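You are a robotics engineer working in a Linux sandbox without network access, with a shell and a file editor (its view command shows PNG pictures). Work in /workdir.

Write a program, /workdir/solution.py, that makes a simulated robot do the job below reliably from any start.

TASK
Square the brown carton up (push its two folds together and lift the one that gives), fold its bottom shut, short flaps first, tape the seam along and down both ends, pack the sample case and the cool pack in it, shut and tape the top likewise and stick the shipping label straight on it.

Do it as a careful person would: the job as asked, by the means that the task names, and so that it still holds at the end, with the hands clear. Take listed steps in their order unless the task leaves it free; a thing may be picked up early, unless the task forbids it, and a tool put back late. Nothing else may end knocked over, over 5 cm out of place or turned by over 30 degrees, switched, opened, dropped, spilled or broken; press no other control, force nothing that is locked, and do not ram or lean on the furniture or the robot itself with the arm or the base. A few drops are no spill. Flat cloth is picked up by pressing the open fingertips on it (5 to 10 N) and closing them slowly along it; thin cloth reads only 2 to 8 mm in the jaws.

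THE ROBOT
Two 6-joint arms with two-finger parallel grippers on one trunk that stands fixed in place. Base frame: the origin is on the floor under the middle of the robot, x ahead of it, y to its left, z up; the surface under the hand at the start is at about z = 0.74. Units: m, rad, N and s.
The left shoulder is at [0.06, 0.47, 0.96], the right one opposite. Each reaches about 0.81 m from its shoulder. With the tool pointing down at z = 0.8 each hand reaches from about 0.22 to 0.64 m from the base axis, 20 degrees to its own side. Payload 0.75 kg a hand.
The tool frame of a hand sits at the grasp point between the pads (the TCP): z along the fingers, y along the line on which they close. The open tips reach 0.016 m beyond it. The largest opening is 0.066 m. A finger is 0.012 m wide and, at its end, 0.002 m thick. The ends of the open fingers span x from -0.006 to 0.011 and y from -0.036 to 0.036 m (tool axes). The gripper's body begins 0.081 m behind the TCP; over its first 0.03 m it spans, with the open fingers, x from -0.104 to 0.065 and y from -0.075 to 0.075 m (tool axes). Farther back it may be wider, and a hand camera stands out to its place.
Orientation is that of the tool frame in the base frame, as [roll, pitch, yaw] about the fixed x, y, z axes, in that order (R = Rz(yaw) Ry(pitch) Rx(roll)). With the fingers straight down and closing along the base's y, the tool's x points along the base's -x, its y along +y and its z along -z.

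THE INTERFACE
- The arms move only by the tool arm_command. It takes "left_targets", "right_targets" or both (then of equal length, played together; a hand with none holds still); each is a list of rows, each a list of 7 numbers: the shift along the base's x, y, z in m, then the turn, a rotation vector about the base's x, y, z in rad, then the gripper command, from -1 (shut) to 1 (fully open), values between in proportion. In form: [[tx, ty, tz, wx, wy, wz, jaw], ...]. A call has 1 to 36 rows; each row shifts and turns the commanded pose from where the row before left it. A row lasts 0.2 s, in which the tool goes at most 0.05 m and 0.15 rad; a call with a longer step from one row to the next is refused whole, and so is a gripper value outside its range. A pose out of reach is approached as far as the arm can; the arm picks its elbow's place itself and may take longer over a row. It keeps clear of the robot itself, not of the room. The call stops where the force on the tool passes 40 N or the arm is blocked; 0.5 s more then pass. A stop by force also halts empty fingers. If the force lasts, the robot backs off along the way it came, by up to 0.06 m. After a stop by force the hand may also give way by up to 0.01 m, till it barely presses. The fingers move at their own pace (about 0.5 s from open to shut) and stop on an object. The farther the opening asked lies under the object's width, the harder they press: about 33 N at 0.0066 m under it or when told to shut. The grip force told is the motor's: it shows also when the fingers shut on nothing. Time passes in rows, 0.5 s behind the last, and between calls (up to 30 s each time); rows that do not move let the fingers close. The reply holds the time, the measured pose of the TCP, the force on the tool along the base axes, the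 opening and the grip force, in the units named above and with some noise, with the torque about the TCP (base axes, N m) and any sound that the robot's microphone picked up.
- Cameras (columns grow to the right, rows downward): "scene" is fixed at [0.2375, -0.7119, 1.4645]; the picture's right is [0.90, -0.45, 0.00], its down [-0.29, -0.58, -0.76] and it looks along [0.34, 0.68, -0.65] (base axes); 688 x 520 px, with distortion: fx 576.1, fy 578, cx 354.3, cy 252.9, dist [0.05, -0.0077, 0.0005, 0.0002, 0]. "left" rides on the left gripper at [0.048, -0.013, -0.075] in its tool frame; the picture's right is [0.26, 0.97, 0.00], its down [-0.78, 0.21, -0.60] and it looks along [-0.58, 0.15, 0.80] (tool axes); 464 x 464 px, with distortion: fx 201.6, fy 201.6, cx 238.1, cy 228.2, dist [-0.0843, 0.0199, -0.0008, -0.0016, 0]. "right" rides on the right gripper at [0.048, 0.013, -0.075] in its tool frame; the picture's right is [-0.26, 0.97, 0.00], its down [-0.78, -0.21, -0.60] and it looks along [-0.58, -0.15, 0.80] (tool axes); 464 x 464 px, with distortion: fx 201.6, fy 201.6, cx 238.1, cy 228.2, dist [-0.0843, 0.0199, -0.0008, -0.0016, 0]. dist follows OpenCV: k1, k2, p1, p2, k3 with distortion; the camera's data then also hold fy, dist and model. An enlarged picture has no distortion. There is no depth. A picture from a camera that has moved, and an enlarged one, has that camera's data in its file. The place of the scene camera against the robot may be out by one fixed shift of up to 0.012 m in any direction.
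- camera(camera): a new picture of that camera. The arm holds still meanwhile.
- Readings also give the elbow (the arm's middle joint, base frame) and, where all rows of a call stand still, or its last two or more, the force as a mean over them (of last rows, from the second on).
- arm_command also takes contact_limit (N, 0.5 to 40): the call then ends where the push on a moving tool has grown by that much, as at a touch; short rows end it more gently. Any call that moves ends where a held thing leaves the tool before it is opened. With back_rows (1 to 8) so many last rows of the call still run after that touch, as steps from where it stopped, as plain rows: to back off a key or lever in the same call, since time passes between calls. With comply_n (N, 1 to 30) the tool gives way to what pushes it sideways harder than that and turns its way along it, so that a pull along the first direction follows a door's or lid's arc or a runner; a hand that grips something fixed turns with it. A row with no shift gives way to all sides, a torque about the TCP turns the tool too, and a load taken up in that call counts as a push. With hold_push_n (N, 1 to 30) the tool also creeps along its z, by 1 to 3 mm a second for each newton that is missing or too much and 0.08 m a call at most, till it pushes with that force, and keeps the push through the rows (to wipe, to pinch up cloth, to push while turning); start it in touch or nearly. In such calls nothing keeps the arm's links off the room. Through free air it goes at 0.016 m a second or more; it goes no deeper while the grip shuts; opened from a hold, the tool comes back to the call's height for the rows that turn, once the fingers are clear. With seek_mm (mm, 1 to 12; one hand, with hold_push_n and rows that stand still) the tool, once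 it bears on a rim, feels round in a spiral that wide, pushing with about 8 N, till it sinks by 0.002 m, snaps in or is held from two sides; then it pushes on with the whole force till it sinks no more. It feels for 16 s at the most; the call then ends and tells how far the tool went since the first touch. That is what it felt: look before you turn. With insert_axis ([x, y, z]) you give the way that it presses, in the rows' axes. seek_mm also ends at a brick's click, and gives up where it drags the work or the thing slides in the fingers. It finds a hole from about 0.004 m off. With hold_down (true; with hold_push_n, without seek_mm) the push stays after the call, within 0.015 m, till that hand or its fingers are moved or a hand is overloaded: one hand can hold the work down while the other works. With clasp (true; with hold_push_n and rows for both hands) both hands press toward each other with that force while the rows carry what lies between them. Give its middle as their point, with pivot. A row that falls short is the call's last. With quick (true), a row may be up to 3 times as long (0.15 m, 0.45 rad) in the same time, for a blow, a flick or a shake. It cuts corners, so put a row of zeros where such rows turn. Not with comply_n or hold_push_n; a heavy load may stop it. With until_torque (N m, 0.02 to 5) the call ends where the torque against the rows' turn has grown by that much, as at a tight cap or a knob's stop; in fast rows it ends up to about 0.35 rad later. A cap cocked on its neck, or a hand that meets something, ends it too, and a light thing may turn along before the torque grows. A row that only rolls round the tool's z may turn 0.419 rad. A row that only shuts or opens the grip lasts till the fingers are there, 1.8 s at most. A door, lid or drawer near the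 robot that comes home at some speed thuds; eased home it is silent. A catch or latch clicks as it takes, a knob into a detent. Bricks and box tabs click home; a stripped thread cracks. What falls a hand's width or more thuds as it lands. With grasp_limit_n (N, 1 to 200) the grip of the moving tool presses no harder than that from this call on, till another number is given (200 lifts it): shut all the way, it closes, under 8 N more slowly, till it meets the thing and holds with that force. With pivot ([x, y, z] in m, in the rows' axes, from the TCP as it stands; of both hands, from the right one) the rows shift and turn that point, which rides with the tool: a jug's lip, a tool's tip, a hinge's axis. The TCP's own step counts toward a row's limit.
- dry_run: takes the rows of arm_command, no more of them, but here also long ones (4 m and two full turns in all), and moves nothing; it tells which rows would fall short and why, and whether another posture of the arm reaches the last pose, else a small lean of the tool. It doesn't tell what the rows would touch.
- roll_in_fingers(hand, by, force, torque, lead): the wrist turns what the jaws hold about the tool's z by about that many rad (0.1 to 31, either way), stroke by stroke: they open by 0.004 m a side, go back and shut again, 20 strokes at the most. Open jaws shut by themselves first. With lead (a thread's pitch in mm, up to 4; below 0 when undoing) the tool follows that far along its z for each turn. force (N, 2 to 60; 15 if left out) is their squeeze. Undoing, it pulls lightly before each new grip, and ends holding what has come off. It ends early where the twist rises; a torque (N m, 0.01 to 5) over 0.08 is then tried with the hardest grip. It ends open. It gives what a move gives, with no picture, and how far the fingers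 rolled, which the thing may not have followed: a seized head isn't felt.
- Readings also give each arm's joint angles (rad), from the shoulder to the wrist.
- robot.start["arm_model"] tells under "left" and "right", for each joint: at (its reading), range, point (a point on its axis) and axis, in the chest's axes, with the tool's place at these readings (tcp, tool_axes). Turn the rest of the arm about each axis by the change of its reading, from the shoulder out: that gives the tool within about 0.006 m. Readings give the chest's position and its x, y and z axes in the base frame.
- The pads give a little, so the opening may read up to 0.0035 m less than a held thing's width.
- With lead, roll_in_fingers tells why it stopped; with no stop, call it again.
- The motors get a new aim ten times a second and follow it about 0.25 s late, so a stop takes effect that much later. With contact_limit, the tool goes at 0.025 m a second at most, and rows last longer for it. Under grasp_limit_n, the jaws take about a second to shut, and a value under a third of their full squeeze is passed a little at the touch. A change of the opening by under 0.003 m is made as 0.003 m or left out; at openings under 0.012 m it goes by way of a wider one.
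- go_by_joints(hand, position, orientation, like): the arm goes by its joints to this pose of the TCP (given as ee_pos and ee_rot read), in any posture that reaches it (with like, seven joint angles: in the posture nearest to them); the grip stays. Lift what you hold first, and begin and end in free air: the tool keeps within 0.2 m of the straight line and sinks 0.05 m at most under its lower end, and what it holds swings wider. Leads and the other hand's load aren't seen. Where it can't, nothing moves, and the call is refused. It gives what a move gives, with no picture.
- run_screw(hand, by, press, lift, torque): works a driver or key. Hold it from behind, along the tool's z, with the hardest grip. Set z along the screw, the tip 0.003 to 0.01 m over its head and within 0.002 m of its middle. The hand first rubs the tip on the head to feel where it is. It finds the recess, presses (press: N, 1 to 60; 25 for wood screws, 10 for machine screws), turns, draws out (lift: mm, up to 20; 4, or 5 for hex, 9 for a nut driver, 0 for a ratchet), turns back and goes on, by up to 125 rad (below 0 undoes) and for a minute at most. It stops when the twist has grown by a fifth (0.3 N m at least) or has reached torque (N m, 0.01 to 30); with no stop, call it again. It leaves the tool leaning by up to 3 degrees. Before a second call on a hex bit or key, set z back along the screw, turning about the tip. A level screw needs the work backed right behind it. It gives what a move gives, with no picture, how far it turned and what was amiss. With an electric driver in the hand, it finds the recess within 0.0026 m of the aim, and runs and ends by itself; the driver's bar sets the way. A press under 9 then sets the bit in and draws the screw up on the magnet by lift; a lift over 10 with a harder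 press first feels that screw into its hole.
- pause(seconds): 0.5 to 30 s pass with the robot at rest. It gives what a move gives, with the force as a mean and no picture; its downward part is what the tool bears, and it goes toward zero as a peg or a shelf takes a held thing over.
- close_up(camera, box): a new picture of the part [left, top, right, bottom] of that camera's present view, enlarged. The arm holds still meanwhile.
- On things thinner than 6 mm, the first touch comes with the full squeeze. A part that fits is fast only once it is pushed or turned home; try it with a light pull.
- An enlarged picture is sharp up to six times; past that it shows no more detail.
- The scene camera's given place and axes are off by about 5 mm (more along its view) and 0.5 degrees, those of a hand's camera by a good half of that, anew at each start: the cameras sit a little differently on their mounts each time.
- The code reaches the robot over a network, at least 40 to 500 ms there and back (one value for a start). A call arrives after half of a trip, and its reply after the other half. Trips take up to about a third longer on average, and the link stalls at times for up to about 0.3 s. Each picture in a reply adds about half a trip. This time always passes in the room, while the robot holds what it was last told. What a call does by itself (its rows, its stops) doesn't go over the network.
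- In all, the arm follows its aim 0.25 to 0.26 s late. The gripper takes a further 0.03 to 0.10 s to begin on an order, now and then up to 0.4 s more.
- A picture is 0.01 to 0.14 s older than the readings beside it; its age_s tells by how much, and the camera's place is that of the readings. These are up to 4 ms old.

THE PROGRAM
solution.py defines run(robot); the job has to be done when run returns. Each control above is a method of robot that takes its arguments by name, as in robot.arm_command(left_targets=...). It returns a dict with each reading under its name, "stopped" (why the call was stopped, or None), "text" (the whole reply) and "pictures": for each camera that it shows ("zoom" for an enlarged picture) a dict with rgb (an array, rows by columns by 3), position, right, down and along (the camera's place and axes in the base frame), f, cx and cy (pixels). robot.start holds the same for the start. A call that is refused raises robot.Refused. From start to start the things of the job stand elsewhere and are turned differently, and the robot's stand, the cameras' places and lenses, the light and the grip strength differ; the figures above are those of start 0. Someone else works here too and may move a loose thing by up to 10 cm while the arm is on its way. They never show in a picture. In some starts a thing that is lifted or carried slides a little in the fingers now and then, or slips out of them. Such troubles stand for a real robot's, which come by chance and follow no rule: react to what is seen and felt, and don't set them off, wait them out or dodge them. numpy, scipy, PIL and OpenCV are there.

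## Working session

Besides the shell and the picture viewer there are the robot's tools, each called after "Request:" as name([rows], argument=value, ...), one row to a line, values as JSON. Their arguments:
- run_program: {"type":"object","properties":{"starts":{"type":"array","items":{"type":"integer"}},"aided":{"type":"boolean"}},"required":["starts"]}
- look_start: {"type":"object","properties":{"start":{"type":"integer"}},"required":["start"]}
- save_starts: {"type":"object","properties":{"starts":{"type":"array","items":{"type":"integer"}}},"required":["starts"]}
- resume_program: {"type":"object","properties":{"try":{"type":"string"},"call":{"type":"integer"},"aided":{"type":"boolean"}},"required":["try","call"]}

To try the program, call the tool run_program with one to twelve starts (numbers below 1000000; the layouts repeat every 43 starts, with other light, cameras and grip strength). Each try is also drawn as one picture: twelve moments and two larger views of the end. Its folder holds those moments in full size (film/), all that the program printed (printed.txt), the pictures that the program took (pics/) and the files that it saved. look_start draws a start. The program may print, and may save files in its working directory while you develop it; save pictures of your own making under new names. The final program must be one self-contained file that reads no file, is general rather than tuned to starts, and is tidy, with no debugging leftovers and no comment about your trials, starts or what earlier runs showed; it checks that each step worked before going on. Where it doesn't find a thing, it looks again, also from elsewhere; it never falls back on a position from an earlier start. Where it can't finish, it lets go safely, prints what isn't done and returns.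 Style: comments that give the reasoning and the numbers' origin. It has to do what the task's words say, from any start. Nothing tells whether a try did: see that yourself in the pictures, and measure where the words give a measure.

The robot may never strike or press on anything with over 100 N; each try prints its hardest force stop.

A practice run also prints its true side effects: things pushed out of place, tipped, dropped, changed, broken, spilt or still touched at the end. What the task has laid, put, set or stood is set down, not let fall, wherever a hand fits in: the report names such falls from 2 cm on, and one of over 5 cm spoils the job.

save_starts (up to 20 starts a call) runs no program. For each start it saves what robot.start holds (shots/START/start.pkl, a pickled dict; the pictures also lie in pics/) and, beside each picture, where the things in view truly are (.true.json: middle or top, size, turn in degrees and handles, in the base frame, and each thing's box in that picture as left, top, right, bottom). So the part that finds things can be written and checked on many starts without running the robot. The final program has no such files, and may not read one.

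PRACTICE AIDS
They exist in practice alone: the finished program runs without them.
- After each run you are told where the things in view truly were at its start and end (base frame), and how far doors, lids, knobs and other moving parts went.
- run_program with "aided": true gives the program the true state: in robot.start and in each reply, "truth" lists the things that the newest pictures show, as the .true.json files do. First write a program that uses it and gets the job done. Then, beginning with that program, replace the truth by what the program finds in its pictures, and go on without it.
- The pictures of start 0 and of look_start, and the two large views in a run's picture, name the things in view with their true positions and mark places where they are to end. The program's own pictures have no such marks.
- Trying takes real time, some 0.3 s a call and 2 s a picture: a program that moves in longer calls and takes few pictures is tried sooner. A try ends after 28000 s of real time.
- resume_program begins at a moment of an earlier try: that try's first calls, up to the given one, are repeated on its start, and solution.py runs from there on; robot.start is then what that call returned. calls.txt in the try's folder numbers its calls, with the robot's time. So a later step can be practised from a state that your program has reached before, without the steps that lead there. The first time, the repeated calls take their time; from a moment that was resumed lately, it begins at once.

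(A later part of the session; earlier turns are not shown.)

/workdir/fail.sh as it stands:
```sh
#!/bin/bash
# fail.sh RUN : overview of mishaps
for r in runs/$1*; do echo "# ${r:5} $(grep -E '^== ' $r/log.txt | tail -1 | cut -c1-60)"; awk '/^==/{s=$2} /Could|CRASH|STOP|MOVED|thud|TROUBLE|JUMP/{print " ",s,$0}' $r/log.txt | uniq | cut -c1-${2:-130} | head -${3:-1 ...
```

Request:
run_program(starts=[1096,1104,1075,1080,1083,1097,1098,1105,1112], aided=true)

```text
start 1096: the program ran to its end; ended at 1491 s after 860 calls; force stops 1, the hardest at 40 N; side effects: none; picture: runs/092_start1096/film.png
truly, at the start (base frame, m): brown carton middle [0.368, -0.186, 0.742], turned -82.0 degrees; sample case middle [0.37, 0.033, 0.771], turned -174.0 degrees; brown carton inside top [0.324, -0.192, 0.816], turned -82.0 degrees; cool pack middle [0.358, 0.137, 0.761], turned -174.0 degrees; shipping label middle [0.536, 0.033, 0.815], turned -81.0 degrees; cold goods tray middle [0.364, 0.085, 0.748], turned -174.0 degrees; brown carton back wall middle [0.388, -0.33, 0.751], turned to 178.0 degrees (shut 90.0, open 0.0); brown carton back top flap middle [0.475, -0.318, 0.751], turned to 0.0 degrees (shut 90.0, open 0.0); brown carton back bottom flap middle [0.301, -0.342, 0.751], turned to 0.0 degrees (shut 90.0, open 0.0); brown carton left bottom flap middle [0.281, -0.165, 0.748], turned to 0.0 degrees (shut 90.0, open 0.0); brown carton left wall middle [0.364, -0.154, 0.748], turned to 2.0 degrees (shut 90.0, open 0.0); brown carton front top flap middle [0.455, -0.174, 0.742], turned to 0.0 degrees (shut 90.0, open 0.0); brown carton front bottom flap middle [0.282, -0.198, 0.742], turned to 0.0 degrees (shut 90.0, open 0.0); brown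 carton left top flap middle [0.447, -0.143, 0.748], turned to 0.0 degrees (shut 90.0, open 0.0); red tape gun middle [0.386, -0.575, 0.769], turned -2.0 degrees; label feeder middle [0.562, 0.037, 0.777], turned -81.0 degrees
truly, at the end (base frame, m): brown carton middle [0.386, -0.221, 0.792], turned 175.0 degrees; shipping label middle [0.393, -0.125, 0.845], turned -95.0 degrees; brown carton front top flap middle [0.389, -0.185, 0.843], turned to 90.1 degrees (shut 90.0, open 0.0); brown carton right top flap middle [0.32, -0.14, 0.839], turned to 89.9 degrees (shut 90.0, open 0.0); brown carton left top flap middle [0.459, -0.155, 0.839], turned to 89.9 degrees (shut 90.0, open 0.0); cold goods tray middle [0.364, 0.085, 0.748], turned -173.0 degrees; brown carton back top flap middle [0.389, -0.11, 0.843], turned to 90.3 degrees (shut 90.0, open 0.0); brown carton right wall middle [0.283, -0.138, 0.792], turned to 87.3 degrees (shut 90.0, open 0.0); red tape gun middle [0.369, -0.566, 0.769], turned 2.0 degrees; brown carton front bottom flap middle [0.389, -0.185, 0.742], turned to 90.0 degrees (shut 90.0, open 0.0); brown carton back wall middle [0.392, -0.073, 0.792], turned to 92.7 degrees (shut 90.0, open 0.0); brown carton right bottom flap middle [0.32, -0.14, 0.745], turned to 89.7 degrees (shut 90.0, open 0.0); brown carton left wall middle [0.496, -0.156, 0.792], turned to 87.3 degrees (shut 90.0, open 0.0); label feeder middle [0.562, 0.037, 0.777], turned -81.0 degrees
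truly, parts that move: brown carton back wall turns from 90 (shut) to 0 (open) degrees: 178 at the start, 45.7 to 178 on the way, 92.7 at the end; brown carton back top flap turns from 90 (shut) to 0 (open) degrees: 0 at the start, -70.9 to 90.4 on the way, 90.3 at the end; brown carton back bottom flap turns from 90 (shut) to 0 (open) degrees: 0 at the start, -2.1 to 90.4 on the way, 90 at the end; brown carton left bottom flap turns from 90 (shut) to 0 (open) degrees: 0 at the start, 0 to 151.8 on the way, 89.7 at the end; brown carton left wall turns from 90 (shut) to 0 (open) degrees: 2 at the start, 2 to 134.3 on the way, 87.3 at the end; brown carton front top flap turns from 90 (shut) to 0 (open) degrees: 0 at the start, -66.4 to 90.4 on the way, 90.1 at the end; brown carton front bottom flap turns from 90 (shut) to 0 (open) degrees: 0 at the start, -2 to 90.3 on the way, 90 at the end; brown carton left top flap turns from 90 (shut) to 0 (open) degrees: 0 at the start, 0 to 145.6 on the way, 89.9 at the end

start 1104: the program ran to its end; ended at 1303 s after 831 calls; force stops 0; side effects: none; picture: runs/092_start1104/film.png
truly, at the start (base frame, m): sample case middle [0.472, 0.071, 0.771], turned -85.0 degrees; brown carton inside top [0.362, -0.186, 0.816], turned -101.0 degrees; cool pack middle [0.368, 0.062, 0.761], turned -85.0 degrees; shipping label middle [0.606, 0.064, 0.815], turned -69.0 degrees; brown carton back top flap middle [0.466, -0.353, 0.751], turned to 0.0 degrees (shut 90.0, open 0.0); brown carton back wall middle [0.38, -0.337, 0.751], turned to 178.0 degrees (shut 90.0, open 0.0); brown carton back bottom flap middle [0.294, -0.321, 0.751], turned to 0.0 degrees (shut 90.0, open 0.0); brown carton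 front top flap middle [0.492, -0.21, 0.742], turned to 0.0 degrees (shut 90.0, open 0.0); brown carton left top flap middle [0.494, -0.177, 0.748], turned to 0.0 degrees (shut 90.0, open 0.0); brown carton left wall middle [0.412, -0.162, 0.748], turned to 2.0 degrees (shut 90.0, open 0.0); brown carton front bottom flap middle [0.32, -0.178, 0.742], turned to 0.0 degrees (shut 90.0, open 0.0); red tape gun middle [0.445, -0.557, 0.769], turned 10.0 degrees; brown carton left bottom flap middle [0.33, -0.147, 0.748], turned to 0.0 degrees (shut 90.0, open 0.0); carton leaflet middle [0.793, -0.345, 0.873], turned -81.0 degrees
truly, at the end (base frame, m): brown carton middle [0.386, -0.221, 0.792], turned 176.0 degrees; shipping label middle [0.388, -0.124, 0.845], turned -95.0 degrees; brown carton front top flap middle [0.389, -0.184, 0.843], turned to 90.2 degrees (shut 90.0, open 0.0); brown carton right top flap middle [0.318, -0.14, 0.839], turned to 90.0 degrees (shut 90.0, open 0.0); brown carton left top flap middle [0.458, -0.153, 0.839], turned to 90.0 degrees (shut 90.0, open 0.0); brown carton back top flap middle [0.387, -0.109, 0.843], turned to 90.3 degrees (shut 90.0, open 0.0); brown carton right wall middle [0.281, -0.139, 0.792], turned to 87.4 degrees (shut 90.0, open 0.0); cold goods tray middle [0.42, 0.067, 0.748], turned -85.0 degrees; red tape gun middle [0.427, -0.547, 0.769], turned 20.0 degrees; brown carton right bottom flap middle [0.318, -0.14, 0.745], turned to 89.7 degrees (shut 90.0, open 0.0); brown carton back wall middle [0.39, -0.073, 0.792], turned to 92.6 degrees (shut 90.0, open 0.0); brown carton left wall middle [0.495, -0.154, 0.792], turned to 87.4 degrees (shut 90.0, open 0.0); label feeder middle [0.631, 0.073, 0.777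], turned -69.0 degrees
truly, parts that move: brown carton back top flap turns from 90 (shut) to 0 (open) degrees: 0 at the start, -70.4 to 90.3 on the way, 90.3 at the end; brown carton back wall turns from 90 (shut) to 0 (open) degrees: 178 at the start, 47.1 to 178 on the way, 92.6 at the end; brown carton back bottom flap turns from 90 (shut) to 0 (open) degrees: 0 at the start, -2 to 90.4 on the way, 90 at the end; brown carton front top flap turns from 90 (shut) to 0 (open) degrees: 0 at the start, -70.6 to 90.4 on the way, 90.2 at the end; brown carton left top flap turns from 90 (shut) to 0 (open) degrees: 0 at the start, 0 to 148.5 on the way, 90 at the end; brown carton left wall turns from 90 (shut) to 0 (open) degrees: 2 at the start, 2 to 132.9 on the way, 87.4 at the end; brown carton front bottom flap turns from 90 (shut) to 0 (open) degrees: 0 at the start, -2.1 to 90.4 on the way, 90 at the end; brown carton left bottom flap turns from 90 (shut) to 0 (open) degrees: 0 at the start, 0 to 152.9 on the way, 89.7 at the end

start 1075: the program ran to its end; ended at 1246 s after 808 calls; force stops 0; side effects: none; picture: runs/092_start1075/film.png
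truly, at the start (base frame, m): brown carton middle [0.366, -0.053, 0.742], turned -80.0 degrees; sample case middle [0.467, 0.297, 0.771], turned -92.0 degrees; brown carton inside top [0.322, -0.061, 0.816], turned -80.0 degrees; cool pack middle [0.363, 0.3, 0.761], turned -92.0 degrees; shipping label middle [0.602, 0.208, 0.815], turned -74.0 degrees; brown carton left wall middle [0.361, -0.021, 0.748], turned to 2.0 degrees (shut 90.0, open 0.0); brown carton left bottom flap middle [0.278, -0.035, 0.748], turned to 0.0 degrees (shut 90.0, open 0.0); brown carton front bottom flap middle [0.28, -0.068, 0.742], turned to 0.0 degrees (shut 90.0, open 0.0); cold goods tray middle [0.415, 0.299, 0.748], turned -92.0 degrees; brown carton left top flap middle [0.443, -0.006, 0.748], turned to 0.0 degrees (shut 90.0, open 0.0); brown carton back wall middle [0.391, -0.196, 0.751], turned to 178.0 degrees (shut 90.0, open 0.0); brown carton front top flap middle [0.453, -0.038, 0.742], turned to 0.0 degrees (shut 90.0, open 0.0); brown carton back bottom flap middle [0.305, -0.211, 0.751], turned to 0.0 degrees (shut 90.0, open 0.0); brown carton back top flap middle [0.478, -0.181, 0.751], turned to 0.0 degrees (shut 90.0, open 0.0); label feeder middle [0.627, 0.216, 0.777], turned -74.0 degrees; red tape gun middle [0.463, -0.362, 0.769], turned 3.0 degrees
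truly, at the end (base frame, m): brown carton middle [0.385, -0.214, 0.792], turned 176.0 degrees; shipping label middle [0.385, -0.119, 0.845], turned -95.0 degrees; brown carton front top flap middle [0.388, -0.177, 0.843], turned to 90.1 degrees (shut 90.0, open 0.0); brown carton right top flap middle [0.317, -0.133, 0.839], turned to 90.0 degrees (shut 90.0, open 0.0); red tape gun middle [0.448, -0.359, 0.769], turned 7.0 degrees; brown carton left top flap middle [0.457, -0.146, 0.839], turned to 90.0 degrees (shut 90.0, open 0.0); brown carton back top flap middle [0.386, -0.102, 0.843], turned to 90.3 degrees (shut 90.0, open 0.0); brown carton right wall middle [0.28, -0.132, 0.792], turned to 87.3 degrees (shut 90.0, open 0.0); cold goods tray middle [0.415, 0.299, 0.748], turned -92.0 degrees; brown carton back wall middle [0.389, -0.066, 0.792], turned to 92.7 degrees (shut 90.0, open 0.0); brown carton right bottom flap middle [0.317, -0.133, 0.745], turned to 89.7 degrees (shut 90.0, open 0.0); brown carton left wall middle [0.494, -0.147, 0.792], turned to 87.3 degrees (shut 90.0, open 0.0); label feeder middle [0.627, 0.215, 0.777], turned -74.0 degrees
truly, parts that move: brown carton left wall turns from 90 (shut) to 0 (open) degrees: 2 at the start, 2 to 133.7 on the way, 87.3 at the end; brown carton left bottom flap turns from 90 (shut) to 0 (open) degrees: 0 at the start, 0 to 153.1 on the way, 89.7 at the end; brown carton front bottom flap turns from 90 (shut) to 0 (open) degrees: 0 at the start, -11.1 to 90.5 on the way, 90 at the end; brown carton left top flap turns from 90 (shut) to 0 (open) degrees: 0 at the start, 0 to 146.3 on the way, 90 at the end; brown carton back wall turns from 90 (shut) to 0 (open) degrees: 178 at the start, 46.3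 to 178 on the way, 92.7 at the end; brown carton front top flap turns from 90 (shut) to 0 (open) degrees: 0 at the start, -68.2 to 90.4 on the way, 90.1 at the end; brown carton back bottom flap turns from 90 (shut) to 0 (open) degrees: 0 at the start, -10.9 to 90.4 on the way, 90 at the end; brown carton back top flap turns from 90 (shut) to 0 (open) degrees: 0 at the start, -77.1 to 90.4 on the way, 90.3 at the end

start 1080: the program ran to its end; ended at 1486 s after 778 calls; force stops 0; side effects: none; picture: runs/092_start1080/film.png
truly, at the start (base frame, m): brown carton middle [0.374, 0.019, 0.742], turned -105.0 degrees; sample case middle [0.415, 0.301, 0.771], turned -96.0 degrees; brown carton inside top [0.331, 0.031, 0.816], turned -105.0 degrees; cool pack middle [0.312, 0.312, 0.761], turned -96.0 degrees; shipping label middle [0.549, 0.27, 0.815], turned -82.0 degrees; brown carton back wall middle [0.336, -0.12, 0.751], turned to 178.0 degrees (shut 90.0, open 0.0); brown carton left wall middle [0.382, 0.051, 0.748], turned to 2.0 degrees (shut 90.0, open 0.0); brown carton front bottom flap middle [0.289, 0.042, 0.742], turned to 0.0 degrees (shut 90.0, open 0.0); brown carton back bottom flap middle [0.251, -0.097, 0.751], turned to 0.0 degrees (shut 90.0, open 0.0); brown carton left bottom flap middle [0.302, 0.073, 0.748], turned to 0.0 degrees (shut 90.0, open 0.0); brown carton front top flap middle [0.458, -0.004, 0.742], turned to 0.0 degrees (shut 90.0, open 0.0); brown carton back top flap middle [0.42, -0.143, 0.751], turned to 0.0 degrees (shut 90.0, open 0.0); brown carton left top flap middle [0.463, 0.029, 0.748], turned to 0.0 degrees (shut 90.0, open 0.0); cold goods tray middle [0.363, 0.306, 0.748],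 turned -96.0 degrees; label feeder middle [0.574, 0.273, 0.777], turned -82.0 degrees; teal scrub top middle [0.734, 0.529, 0.781], its own corners (two of the hem, then the upper outer ends) [[0.62, 0.536, 0.742], [0.751, 0.554, 0.741], [0.634, 0.428, 0.746], [0.663, 0.599, 0.741]], the middle of its top edge [0.867, 0.502, 0.743], 13% lying open
truly, at the end (base frame, m): brown carton middle [0.382, -0.223, 0.792], turned 176.0 degrees; shipping label middle [0.385, -0.125, 0.845], turned -94.0 degrees; brown carton front top flap middle [0.385, -0.186, 0.843], turned to 90.1 degrees (shut 90.0, open 0.0); brown carton right top flap middle [0.315, -0.142, 0.839], turned to 90.0 degrees (shut 90.0, open 0.0); red tape gun middle [0.42, -0.373, 0.769], turned -7.0 degrees; brown carton left top flap middle [0.454, -0.155, 0.839], turned to 90.0 degrees (shut 90.0, open 0.0); brown carton back top flap middle [0.384, -0.111, 0.843], turned to 90.3 degrees (shut 90.0, open 0.0); brown carton right wall middle [0.278, -0.141, 0.792], turned to 87.4 degrees (shut 90.0, open 0.0); cold goods tray middle [0.363, 0.306, 0.748], turned -96.0 degrees; brown carton back wall middle [0.387, -0.074, 0.792], turned to 92.6 degrees (shut 90.0, open 0.0); brown carton right bottom flap middle [0.315, -0.142, 0.745], turned to 89.7 degrees (shut 90.0, open 0.0); brown carton left wall middle [0.491, -0.156, 0.792], turned to 87.4 degrees (shut 90.0, open 0.0); label feeder middle [0.574, 0.273, 0.777], turned -82.0 degrees
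truly, parts that move: brown carton back wall turns from 90 (shut) to 0 (open) degrees: 178 at the start, 45.7 to 178 on the way, 92.6 at the end; brown carton left wall turns from 90 (shut) to 0 (open) degrees: 2 at the start, 2 to 134.3 on the way, 87.4 at the end; brown carton front bottom flap turns from 90 (shut) to 0 (open) degrees: 0 at the start, -2.1 to 90.3 on the way, 90 at the end; brown carton back bottom flap turns from 90 (shut) to 0 (open) degrees: 0 at the start, 0 to 90.4 on the way, 90 at the end; brown carton left bottom flap turns from 90 (shut) to 0 (open) degrees: 0 at the start, 0 to 153.4 on the way, 89.7 at the end; brown carton front top flap turns from 90 (shut) to 0 (open) degrees: 0 at the start, -68.3 to 90.4 on the way, 90.1 at the end; brown carton back top flap turns from 90 (shut) to 0 (open) degrees: 0 at the start, -80.3 to 90.4 on the way, 90.3 at the end; brown carton left top flap turns from 90 (shut) to 0 (open) degrees: 0 at the start, 0 to 145.8 on the way, 90 at the end

start 1083: the program ran to its end; ended at 1255 s after 797 calls; force stops 0; side effects: none; picture: runs/092_start1083/film.png
truly, at the start (base frame, m): brown carton middle [0.478, -0.057, 0.742], turned -115.0 degrees; sample case middle [0.52, 0.172, 0.771], turned -94.0 degrees; brown carton inside top [0.437, -0.038, 0.816], turned -115.0 degrees; cool pack middle [0.416, 0.18, 0.761], turned -94.0 degrees; shipping label middle [0.661, 0.171, 0.815], turned -76.0 degrees; cold goods tray middle [0.468, 0.176, 0.748], turned -94.0 degrees; brown carton back bottom flap middle [0.337, -0.151, 0.751], turned to 0.0 degrees (shut 90.0, open 0.0); brown carton front bottom flap middle [0.398, -0.02, 0.742], turned to 0.0 degrees (shut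 90.0, open 0.0); brown carton left bottom flap middle [0.416, 0.008, 0.748], turned to 0.0 degrees (shut 90.0, open 0.0); brown carton back wall middle [0.416, -0.188, 0.751], turned to 178.0 degrees (shut 90.0, open 0.0); brown carton left wall middle [0.492, -0.027, 0.748], turned to 2.0 degrees (shut 90.0, open 0.0); label feeder middle [0.686, 0.177, 0.777], turned -76.0 degrees; brown carton back top flap middle [0.495, -0.225, 0.751], turned to 0.0 degrees (shut 90.0, open 0.0); brown carton front top flap middle [0.557, -0.094, 0.742], turned to 0.0 degrees (shut 90.0, open 0.0); brown carton left top flap middle [0.567, -0.063, 0.748], turned to 0.0 degrees (shut 90.0, open 0.0)
truly, at the end (base frame, m): brown carton middle [0.391, -0.213, 0.792], turned 176.0 degrees; shipping label middle [0.395, -0.115, 0.845], turned -94.0 degrees; brown carton front top flap middle [0.393, -0.176, 0.843], turned to 90.2 degrees (shut 90.0, open 0.0); brown carton right top flap middle [0.323, -0.133, 0.839], turned to 90.0 degrees (shut 90.0, open 0.0); brown carton left top flap middle [0.463, -0.144, 0.839], turned to 90.0 degrees (shut 90.0, open 0.0); brown carton back top flap middle [0.393, -0.101, 0.843], turned to 90.3 degrees (shut 90.0, open 0.0); brown carton right wall middle [0.287, -0.131, 0.792], turned to 88.0 degrees (shut 90.0, open 0.0); red tape gun middle [0.479, -0.43, 0.769], turned 24.0 degrees; cold goods tray middle [0.468, 0.176, 0.748], turned -94.0 degrees; brown carton back wall middle [0.396, -0.064, 0.792], turned to 92.0 degrees (shut 90.0, open 0.0); brown carton right bottom flap middle [0.323, -0.133, 0.745], turned to 89.7 degrees (shut 90.0, open 0.0); brown carton left wall middle [0.5, -0.145, 0.792], turned to 88.0 degrees (shut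 90.0, open 0.0); brown carton back bottom flap middle [0.393, -0.101, 0.742], turned to 90.0 degrees (shut 90.0, open 0.0)
truly, parts that move: brown carton back bottom flap turns from 90 (shut) to 0 (open) degrees: 0 at the start, 0 to 90.5 on the way, 90 at the end; brown carton front bottom flap turns from 90 (shut) to 0 (open) degrees: 0 at the start, -1.9 to 90.5 on the way, 90 at the end; brown carton left bottom flap turns from 90 (shut) to 0 (open) degrees: 0 at the start, 0 to 152.5 on the way, 89.7 at the end; brown carton back wall turns from 90 (shut) to 0 (open) degrees: 178 at the start, 45 to 178 on the way, 92 at the end; brown carton left wall turns from 90 (shut) to 0 (open) degrees: 2 at the start, 2 to 135 on the way, 88 at the end; brown carton back top flap turns from 90 (shut) to 0 (open) degrees: 0 at the start, -77.4 to 90.4 on the way, 90.3 at the end; brown carton front top flap turns from 90 (shut) to 0 (open) degrees: 0 at the start, -65.6 to 90.5 on the way, 90.2 at the end; brown carton left top flap turns from 90 (shut) to 0 (open) degrees: 0 at the start, 0 to 147.4 on the way, 90 at the end

start 1097: the program ran to its end; ended at 1338 s after 776 calls; force stops 0; side effects: none; picture: runs/092_start1097/film.png
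truly, at the start (base frame, m): brown carton middle [0.343, -0.108, 0.742], turned -85.0 degrees; sample case middle [0.393, 0.147, 0.771], turned -96.0 degrees; brown carton inside top [0.298, -0.112, 0.816], turned -85.0 degrees; cool pack middle [0.29, 0.159, 0.761], turned -96.0 degrees; shipping label middle [0.565, 0.155, 0.815], turned -118.0 degrees; cold goods tray middle [0.341, 0.153, 0.748], turned -96.0 degrees; label feeder middle [0.588, 0.143, 0.777], turned -118.0 degrees; brown carton left top flap middle [0.423, -0.068, 0.748], turned to 0.0 degrees (shut 90.0, open 0.0); brown carton left bottom flap middle [0.256, -0.084, 0.748], turned to 0.0 degrees (shut 90.0, open 0.0); brown carton left wall middle [0.34, -0.076, 0.748], turned to 2.0 degrees (shut 90.0, open 0.0); brown carton front bottom flap middle [0.255, -0.116, 0.742], turned to 0.0 degrees (shut 90.0, open 0.0); brown carton front top flap middle [0.43, -0.1, 0.742], turned to 0.0 degrees (shut 90.0, open 0.0); brown carton back bottom flap middle [0.269, -0.261, 0.751], turned to 0.0 degrees (shut 90.0, open 0.0); brown carton back wall middle [0.356, -0.252, 0.751], turned to 178.0 degrees (shut 90.0, open 0.0); brown carton back top flap middle [0.443, -0.244, 0.751], turned to 0.0 degrees (shut 90.0, open 0.0)
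truly, at the end (base frame, m): brown carton middle [0.38, -0.219, 0.792], turned 176.0 degrees; shipping label middle [0.383, -0.121, 0.845], turned -95.0 degrees; brown carton front top flap middle [0.383, -0.182, 0.843], turned to 90.2 degrees (shut 90.0, open 0.0); brown carton right top flap middle [0.313, -0.139, 0.839], turned to 89.9 degrees (shut 90.0, open 0.0); cold goods tray middle [0.341, 0.153, 0.748], turned -96.0 degrees; red tape gun middle [0.406, -0.424, 0.769], turned -2.0 degrees; brown carton left top flap middle [0.452, -0.151, 0.839], turned to 89.9 degrees (shut 90.0, open 0.0); brown carton back top flap middle [0.382, -0.107, 0.843], turned to 90.2 degrees (shut 90.0, open 0.0); brown carton right wall middle [0.276, -0.137, 0.792], turned to 87.5 degrees (shut 90.0, open 0.0); brown carton back wall middle [0.384, -0.07, 0.792], turned to 92.5 degrees (shut 90.0, open 0.0); brown carton left wall middle [0.489, -0.151, 0.792], turned to 87.5 degrees (shut 90.0, open 0.0); label feeder middle [0.588, 0.143, 0.777], turned -118.0 degrees; brown carton back bottom flap middle [0.382, -0.107, 0.742], turned to 90.0 degrees (shut 90.0, open 0.0)
truly, parts that move: brown carton left top flap turns from 90 (shut) to 0 (open) degrees: 0 at the start, 0 to 142.8 on the way, 89.9 at the end; brown carton left bottom flap turns from 90 (shut) to 0 (open) degrees: 0 at the start, 0 to 151.5 on the way, 89.7 at the end; brown carton left wall turns from 90 (shut) to 0 (open) degrees: 2 at the start, 2 to 134.6 on the way, 87.5 at the end; brown carton front bottom flap turns from 90 (shut) to 0 (open) degrees: 0 at the start, -2.1 to 90.4 on the way, 90 at the end; brown carton front top flap turns from 90 (shut) to 0 (open) degrees: 0 at the start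, -66.3 to 90.4 on the way, 90.2 at the end; brown carton back bottom flap turns from 90 (shut) to 0 (open) degrees: 0 at the start, 0 to 90.4 on the way, 90 at the end; brown carton back wall turns from 90 (shut) to 0 (open) degrees: 178 at the start, 45.4 to 178 on the way, 92.5 at the end; brown carton back top flap turns from 90 (shut) to 0 (open) degrees: 0 at the start, -76.6 to 90.3 on the way, 90.2 at the end

start 1098: the program ran to its end; ended at 1162 s after 780 calls; force stops 0; side effects: none; picture: runs/092_start1098/film.png
truly, at the start (base frame, m): brown carton middle [0.467, -0.028, 0.742], turned -90.0 degrees; sample case middle [0.439, 0.174, 0.771], turned -177.0 degrees; brown carton inside top [0.422, -0.028, 0.816], turned -90.0 degrees; cool pack middle [0.435, 0.278, 0.761], turned -177.0 degrees; shipping label middle [0.636, 0.19, 0.815], turned -90.0 degrees; cold goods tray middle [0.437, 0.226, 0.748], turned -177.0 degrees; brown carton left bottom flap middle [0.383, 0.005, 0.748], turned to 0.0 degrees (shut 90.0, open 0.0); brown carton front bottom flap middle [0.379, -0.028, 0.742], turned to 0.0 degrees (shut 90.0, open 0.0); brown carton back bottom flap middle [0.379, -0.173, 0.751], turned to 0.0 degrees (shut 90.0, open 0.0); brown carton left wall middle [0.467, 0.005, 0.748], turned to 2.0 degrees (shut 90.0, open 0.0); label feeder middle [0.662, 0.19, 0.777], turned -90.0 degrees; brown carton back wall middle [0.467, -0.173, 0.751], turned to 178.0 degrees (shut 90.0, open 0.0); brown carton left top flap middle [0.551, 0.005, 0.748], turned to 0.0 degrees (shut 90.0, open 0.0); brown carton front top flap middle [0.555, -0.028, 0.742], turned to 0.0 degrees (shut 90.0, open 0.0); brown carton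 back top flap middle [0.555, -0.173, 0.751], turned to 0.0 degrees (shut 90.0, open 0.0)
truly, at the end (base frame, m): brown carton middle [0.39, -0.22, 0.792], turned 175.0 degrees; shipping label middle [0.392, -0.124, 0.845], turned -95.0 degrees; brown carton front top flap middle [0.393, -0.183, 0.843], turned to 90.2 degrees (shut 90.0, open 0.0); brown carton right top flap middle [0.323, -0.138, 0.839], turned to 90.0 degrees (shut 90.0, open 0.0); brown carton left top flap middle [0.463, -0.152, 0.839], turned to 90.0 degrees (shut 90.0, open 0.0); brown carton back top flap middle [0.393, -0.108, 0.843], turned to 90.3 degrees (shut 90.0, open 0.0); brown carton right wall middle [0.287, -0.137, 0.792], turned to 87.3 degrees (shut 90.0, open 0.0); cold goods tray middle [0.437, 0.226, 0.748], turned -177.0 degrees; red tape gun middle [0.492, -0.4, 0.769], turned 4.0 degrees; brown carton back wall middle [0.396, -0.071, 0.792], turned to 92.7 degrees (shut 90.0, open 0.0); brown carton left wall middle [0.5, -0.154, 0.792], turned to 87.3 degrees (shut 90.0, open 0.0); label feeder middle [0.662, 0.19, 0.777], turned -90.0 degrees
truly, parts that move: brown carton left bottom flap turns from 90 (shut) to 0 (open) degrees: 0 at the start, 0 to 154.5 on the way, 89.7 at the end; brown carton front bottom flap turns from 90 (shut) to 0 (open) degrees: 0 at the start, -2 to 90.4 on the way, 90 at the end; brown carton back bottom flap turns from 90 (shut) to 0 (open) degrees: 0 at the start, 0 to 90.4 on the way, 90 at the end; brown carton left wall turns from 90 (shut) to 0 (open) degrees: 2 at the start, 2 to 135 on the way, 87.3 at the end; brown carton back wall turns from 90 (shut) to 0 (open) degrees: 178 at the start, 45 to 178 on the way, 92.7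 at the end; brown carton left top flap turns from 90 (shut) to 0 (open) degrees: 0 at the start, 0 to 145 on the way, 90 at the end; brown carton front top flap turns from 90 (shut) to 0 (open) degrees: 0 at the start, -68.5 to 90.4 on the way, 90.2 at the end; brown carton back top flap turns from 90 (shut) to 0 (open) degrees: 0 at the start, -72.3 to 90.3 on the way, 90.3 at the end

start 1105: the program ran to its end; ended at 146 s after 62 calls; force stops 0; side effects: none; picture: runs/092_start1105/film.png
truly, at the start (base frame, m): brown carton middle [0.418, -0.065, 0.742], turned -62.0 degrees; sample case middle [0.382, 0.33, 0.771], turned 25.0 degrees; brown carton inside top [0.379, -0.086, 0.816], turned -62.0 degrees; cool pack middle [0.426, 0.236, 0.761], turned 25.0 degrees; shipping label middle [0.606, 0.228, 0.815], turned -68.0 degrees; brown carton left bottom flap middle [0.329, -0.076, 0.748], turned to 0.0 degrees (shut 90.0, open 0.0); brown carton left wall middle [0.403, -0.036, 0.748], turned to 2.0 degrees (shut 90.0, open 0.0); brown carton front bottom flap middle [0.341, -0.107, 0.742], turned to 0.0 degrees (shut 90.0, open 0.0); cold goods tray middle [0.404, 0.283, 0.748], turned 25.0 degrees; brown carton left top flap middle [0.476, 0.004, 0.748], turned to 0.0 degrees (shut 90.0, open 0.0); brown carton front top flap middle [0.495, -0.023, 0.742], turned to 0.0 degrees (shut 90.0, open 0.0); brown carton back bottom flap middle [0.41, -0.234, 0.751], turned to 0.0 degrees (shut 90.0, open 0.0); brown carton back wall middle [0.487, -0.192, 0.751], turned to 178.0 degrees (shut 90.0, open 0.0); label feeder middle [0.63, 0.238, 0.777], turned -68.0 degrees; brown carton back top flap middle [0.564, -0.15,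 0.751], turned to 0.0 degrees (shut 90.0, open 0.0); red tape gun middle [0.461, -0.391, 0.769], turned -4.0 degrees
truly, at the end (base frame, m): brown carton middle [0.418, -0.065, 0.742], turned -62.0 degrees; sample case middle [0.382, 0.33, 0.771], turned 25.0 degrees; brown carton inside top [0.379, -0.086, 0.816], turned -62.0 degrees; cool pack middle [0.426, 0.236, 0.761], turned 25.0 degrees; shipping label middle [0.606, 0.228, 0.815], turned -68.0 degrees; red tape gun middle [0.461, -0.391, 0.769], turned -4.0 degrees; brown carton back bottom flap middle [0.41, -0.234, 0.751], turned to 0.0 degrees (shut 90.0, open 0.0); cold goods tray middle [0.404, 0.283, 0.748], turned 25.0 degrees; brown carton left wall middle [0.403, -0.036, 0.748], turned to 2.0 degrees (shut 90.0, open 0.0); brown carton left top flap middle [0.476, 0.004, 0.748], turned to 0.0 degrees (shut 90.0, open 0.0); brown carton back wall middle [0.487, -0.192, 0.751], turned to 178.0 degrees (shut 90.0, open 0.0); brown carton left bottom flap middle [0.329, -0.076, 0.748], turned to 0.0 degrees (shut 90.0, open 0.0); brown carton front bottom flap middle [0.341, -0.107, 0.742], turned to 0.0 degrees (shut 90.0, open 0.0); brown carton front top flap middle [0.495, -0.023, 0.742], turned to 0.0 degrees (shut 90.0, open 0.0); label feeder middle [0.63, 0.238, 0.777], turned -68.0 degrees; brown carton back top flap middle [0.564, -0.15, 0.751], turned to 0.0 degrees (shut 90.0, open 0.0)
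truly, parts that move: brown carton left bottom flap turns from 90 (shut) to 0 (open) degrees: 0 at the start, 0 to 0 on the way, 0 at the end; brown carton left wall turns from 90 (shut) to 0 (open) degrees: 2 at the start, 2 to 2 on the way, 2 at the end; brown carton front bottom flap turns from 90 (shut) to 0 (open) degrees: 0 at the start, 0 to 0 on the way, 0 at the end; brown carton left top flap turns from 90 (shut) to 0 (open) degrees: 0 at the start, 0 to 0 on the way, 0 at the end; brown carton front top flap turns from 90 (shut) to 0 (open) degrees: 0 at the start, 0 to 0 on the way, 0 at the end; brown carton back bottom flap turns from 90 (shut) to 0 (open) degrees: 0 at the start, 0 to 0 on the way, 0 at the end; brown carton back wall turns from 90 (shut) to 0 (open) degrees: 178 at the start, 178 to 178 on the way, 178 at the end; brown carton back top flap turns from 90 (shut) to 0 (open) degrees: 0 at the start, 0 to 0 on the way, 0 at the end

start 1112: the program ran to its end; ended at 1209 s after 736 calls; force stops 0; side effects: none; picture: runs/092_start1112/film.png
truly, at the start (base frame, m): brown carton middle [0.383, -0.13, 0.742], turned -97.0 degrees; sample case middle [0.39, 0.197, 0.771], turned -7.0 degrees; brown carton inside top [0.339, -0.125, 0.816], turned -97.0 degrees; cool pack middle [0.378, 0.094, 0.761], turned -7.0 degrees; shipping label middle [0.574, 0.082, 0.815], turned -71.0 degrees; brown carton back wall middle [0.367, -0.274, 0.751], turned to 178.0 degrees (shut 90.0, open 0.0); brown carton back top flap middle [0.454, -0.284, 0.751], turned to 0.0 degrees (shut 90.0, open 0.0); brown carton back bottom flap middle [0.28, -0.264, 0.751], turned to 0.0 degrees (shut 90.0, open 0.0); brown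 carton left wall middle [0.387, -0.098, 0.748], turned to 2.0 degrees (shut 90.0, open 0.0); brown carton front top flap middle [0.47, -0.14, 0.742], turned to 0.0 degrees (shut 90.0, open 0.0); cold goods tray middle [0.384, 0.145, 0.748], turned -7.0 degrees; brown carton left top flap middle [0.47, -0.107, 0.748], turned to 0.0 degrees (shut 90.0, open 0.0); brown carton front bottom flap middle [0.296, -0.12, 0.742], turned to 0.0 degrees (shut 90.0, open 0.0); brown carton left bottom flap middle [0.304, -0.088, 0.748], turned to 0.0 degrees (shut 90.0, open 0.0); red tape gun middle [0.483, -0.465, 0.769], turned 14.0 degrees; label feeder middle [0.599, 0.09, 0.777], turned -71.0 degrees
truly, at the end (base frame, m): brown carton middle [0.383, -0.216, 0.792], turned 176.0 degrees; shipping label middle [0.385, -0.12, 0.845], turned -95.0 degrees; brown carton front top flap middle [0.386, -0.179, 0.843], turned to 90.1 degrees (shut 90.0, open 0.0); brown carton right top flap middle [0.316, -0.135, 0.839], turned to 90.0 degrees (shut 90.0, open 0.0); cold goods tray middle [0.384, 0.145, 0.748], turned -7.0 degrees; brown carton left top flap middle [0.455, -0.148, 0.839], turned to 90.0 degrees (shut 90.0, open 0.0); brown carton back top flap middle [0.385, -0.104, 0.843], turned to 90.3 degrees (shut 90.0, open 0.0); brown carton right wall middle [0.279, -0.134, 0.792], turned to 87.3 degrees (shut 90.0, open 0.0); red tape gun middle [0.466, -0.463, 0.769], turned 19.0 degrees; brown carton front bottom flap middle [0.386, -0.179, 0.742], turned to 90.0 degrees (shut 90.0, open 0.0); brown carton back wall middle [0.387, -0.067, 0.792], turned to 92.7 degrees (shut 90.0, open 0.0); brown carton left wall middle [0.492, -0.149, 0.792], turned to 87.3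 degrees (shut 90.0, open 0.0); label feeder middle [0.599, 0.09, 0.777], turned -71.0 degrees
truly, parts that move: brown carton back wall turns from 90 (shut) to 0 (open) degrees: 178 at the start, 45.7 to 178 on the way, 92.7 at the end; brown carton back top flap turns from 90 (shut) to 0 (open) degrees: 0 at the start, -71.8 to 90.3 on the way, 90.3 at the end; brown carton back bottom flap turns from 90 (shut) to 0 (open) degrees: 0 at the start, 0 to 90.3 on the way, 90 at the end; brown carton left wall turns from 90 (shut) to 0 (open) degrees: 2 at the start, 2 to 134.3 on the way, 87.3 at the end; brown carton front top flap turns from 90 (shut) to 0 (open) degrees: 0 at the start, -66.1 to 90.4 on the way, 90.1 at the end; brown carton left top flap turns from 90 (shut) to 0 (open) degrees: 0 at the start, 0 to 148.2 on the way, 90 at the end; brown carton front bottom flap turns from 90 (shut) to 0 (open) degrees: 0 at the start, -2.1 to 90.4 on the way, 90 at the end; brown carton left bottom flap turns from 90 (shut) to 0 (open) degrees: 0 at the start, 0 to 154.1 on the way, 89.7 at the end
```

```bash
cd /workdir && ./fail.sh 092 2>&1 | head -80; ls runs 2>/dev/null | tail -12; ls
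```

```text
# 092_start1075 == 17 ALL DONE (call 799, t 1207, real 1832)
  11   STOP 463 stopped in row 1 (left hand): the held thing left the tool; the commanded pose is now the measured one
  11 Could not pack the sample case: stopped in row 1 (left hand): the held thing left the tool; the commanded pose is now the mea
# 092_start1080 == 17 ALL DONE (call 769, t 1442, real 1969)
  3   STOP 123 stopped in row 5 (right hand): the held thing left the tool; the commanded pose is now the measured one
# 092_start1083 == 17 ALL DONE (call 788, t 1215, real 1835)
# 092_start1096 == 17 ALL DONE (call 851, t 1452, real 1997)
  3   STOP 115 stopped in row 5 (right hand): the held thing left the tool; the commanded pose is now the measured one
  5 Could not tape the bottom: the tape gun is not in the right hand.
  5   MOVED tape gun [-30 31]
  5   JUMP tape gun [-34 29]
  8   STOP 372 stopped in row 4 (left hand): the force on the tool passed its limit at 40 N (the readings are from after the stop)
  8 Could not stand it upright: stopped in row 4 (left hand): the force on the tool passed its limit at 40 N (the readings are fro
# 092_start1097 == 17 ALL DONE (call 767, t 1295, real 1795)
# 092_start1098 == 17 ALL DONE (call 771, t 1123, real 1810)
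  3   STOP 128 stopped in row 5 (right hand): the held thing left the tool; the commanded pose is now the measured one
  3   STOP 129 stopped in row 1 (right hand): the held thing left the tool; the commanded pose is now the measured one
# 092_start1104 == 17 ALL DONE (call 821, t 1262, real 1797)
  5 Could not tape the bottom: the tape gun has slipped out of its plane.
# 092_start1105 == 1 square the carton up (call 19, t 38, real 54)
  1 Could not square the carton up: the right hand has no room to get at the carton.
  1 TROUBLE 59 gave up [-0.6  -0.6   0.25  0.25  0.25  0.25]
# 092_start1112 == 17 ALL DONE (call 727, t 1168, real 1673)
089_start1077
090_start1096
091_start1096
092_start1075
092_start1080
092_start1083
092_start1096
092_start1097
092_start1098
092_start1104
092_start1105
092_start1112
__pycache__
brief.sh
dev
fail.sh
last.sh
logs.sh
mk.sh
pics
res.sh
rs.sh
runs
sheet.py
short.sh
shots
solution.py
src
src_old_1031
st.sh
start0
tape.sh
tl.sh
```

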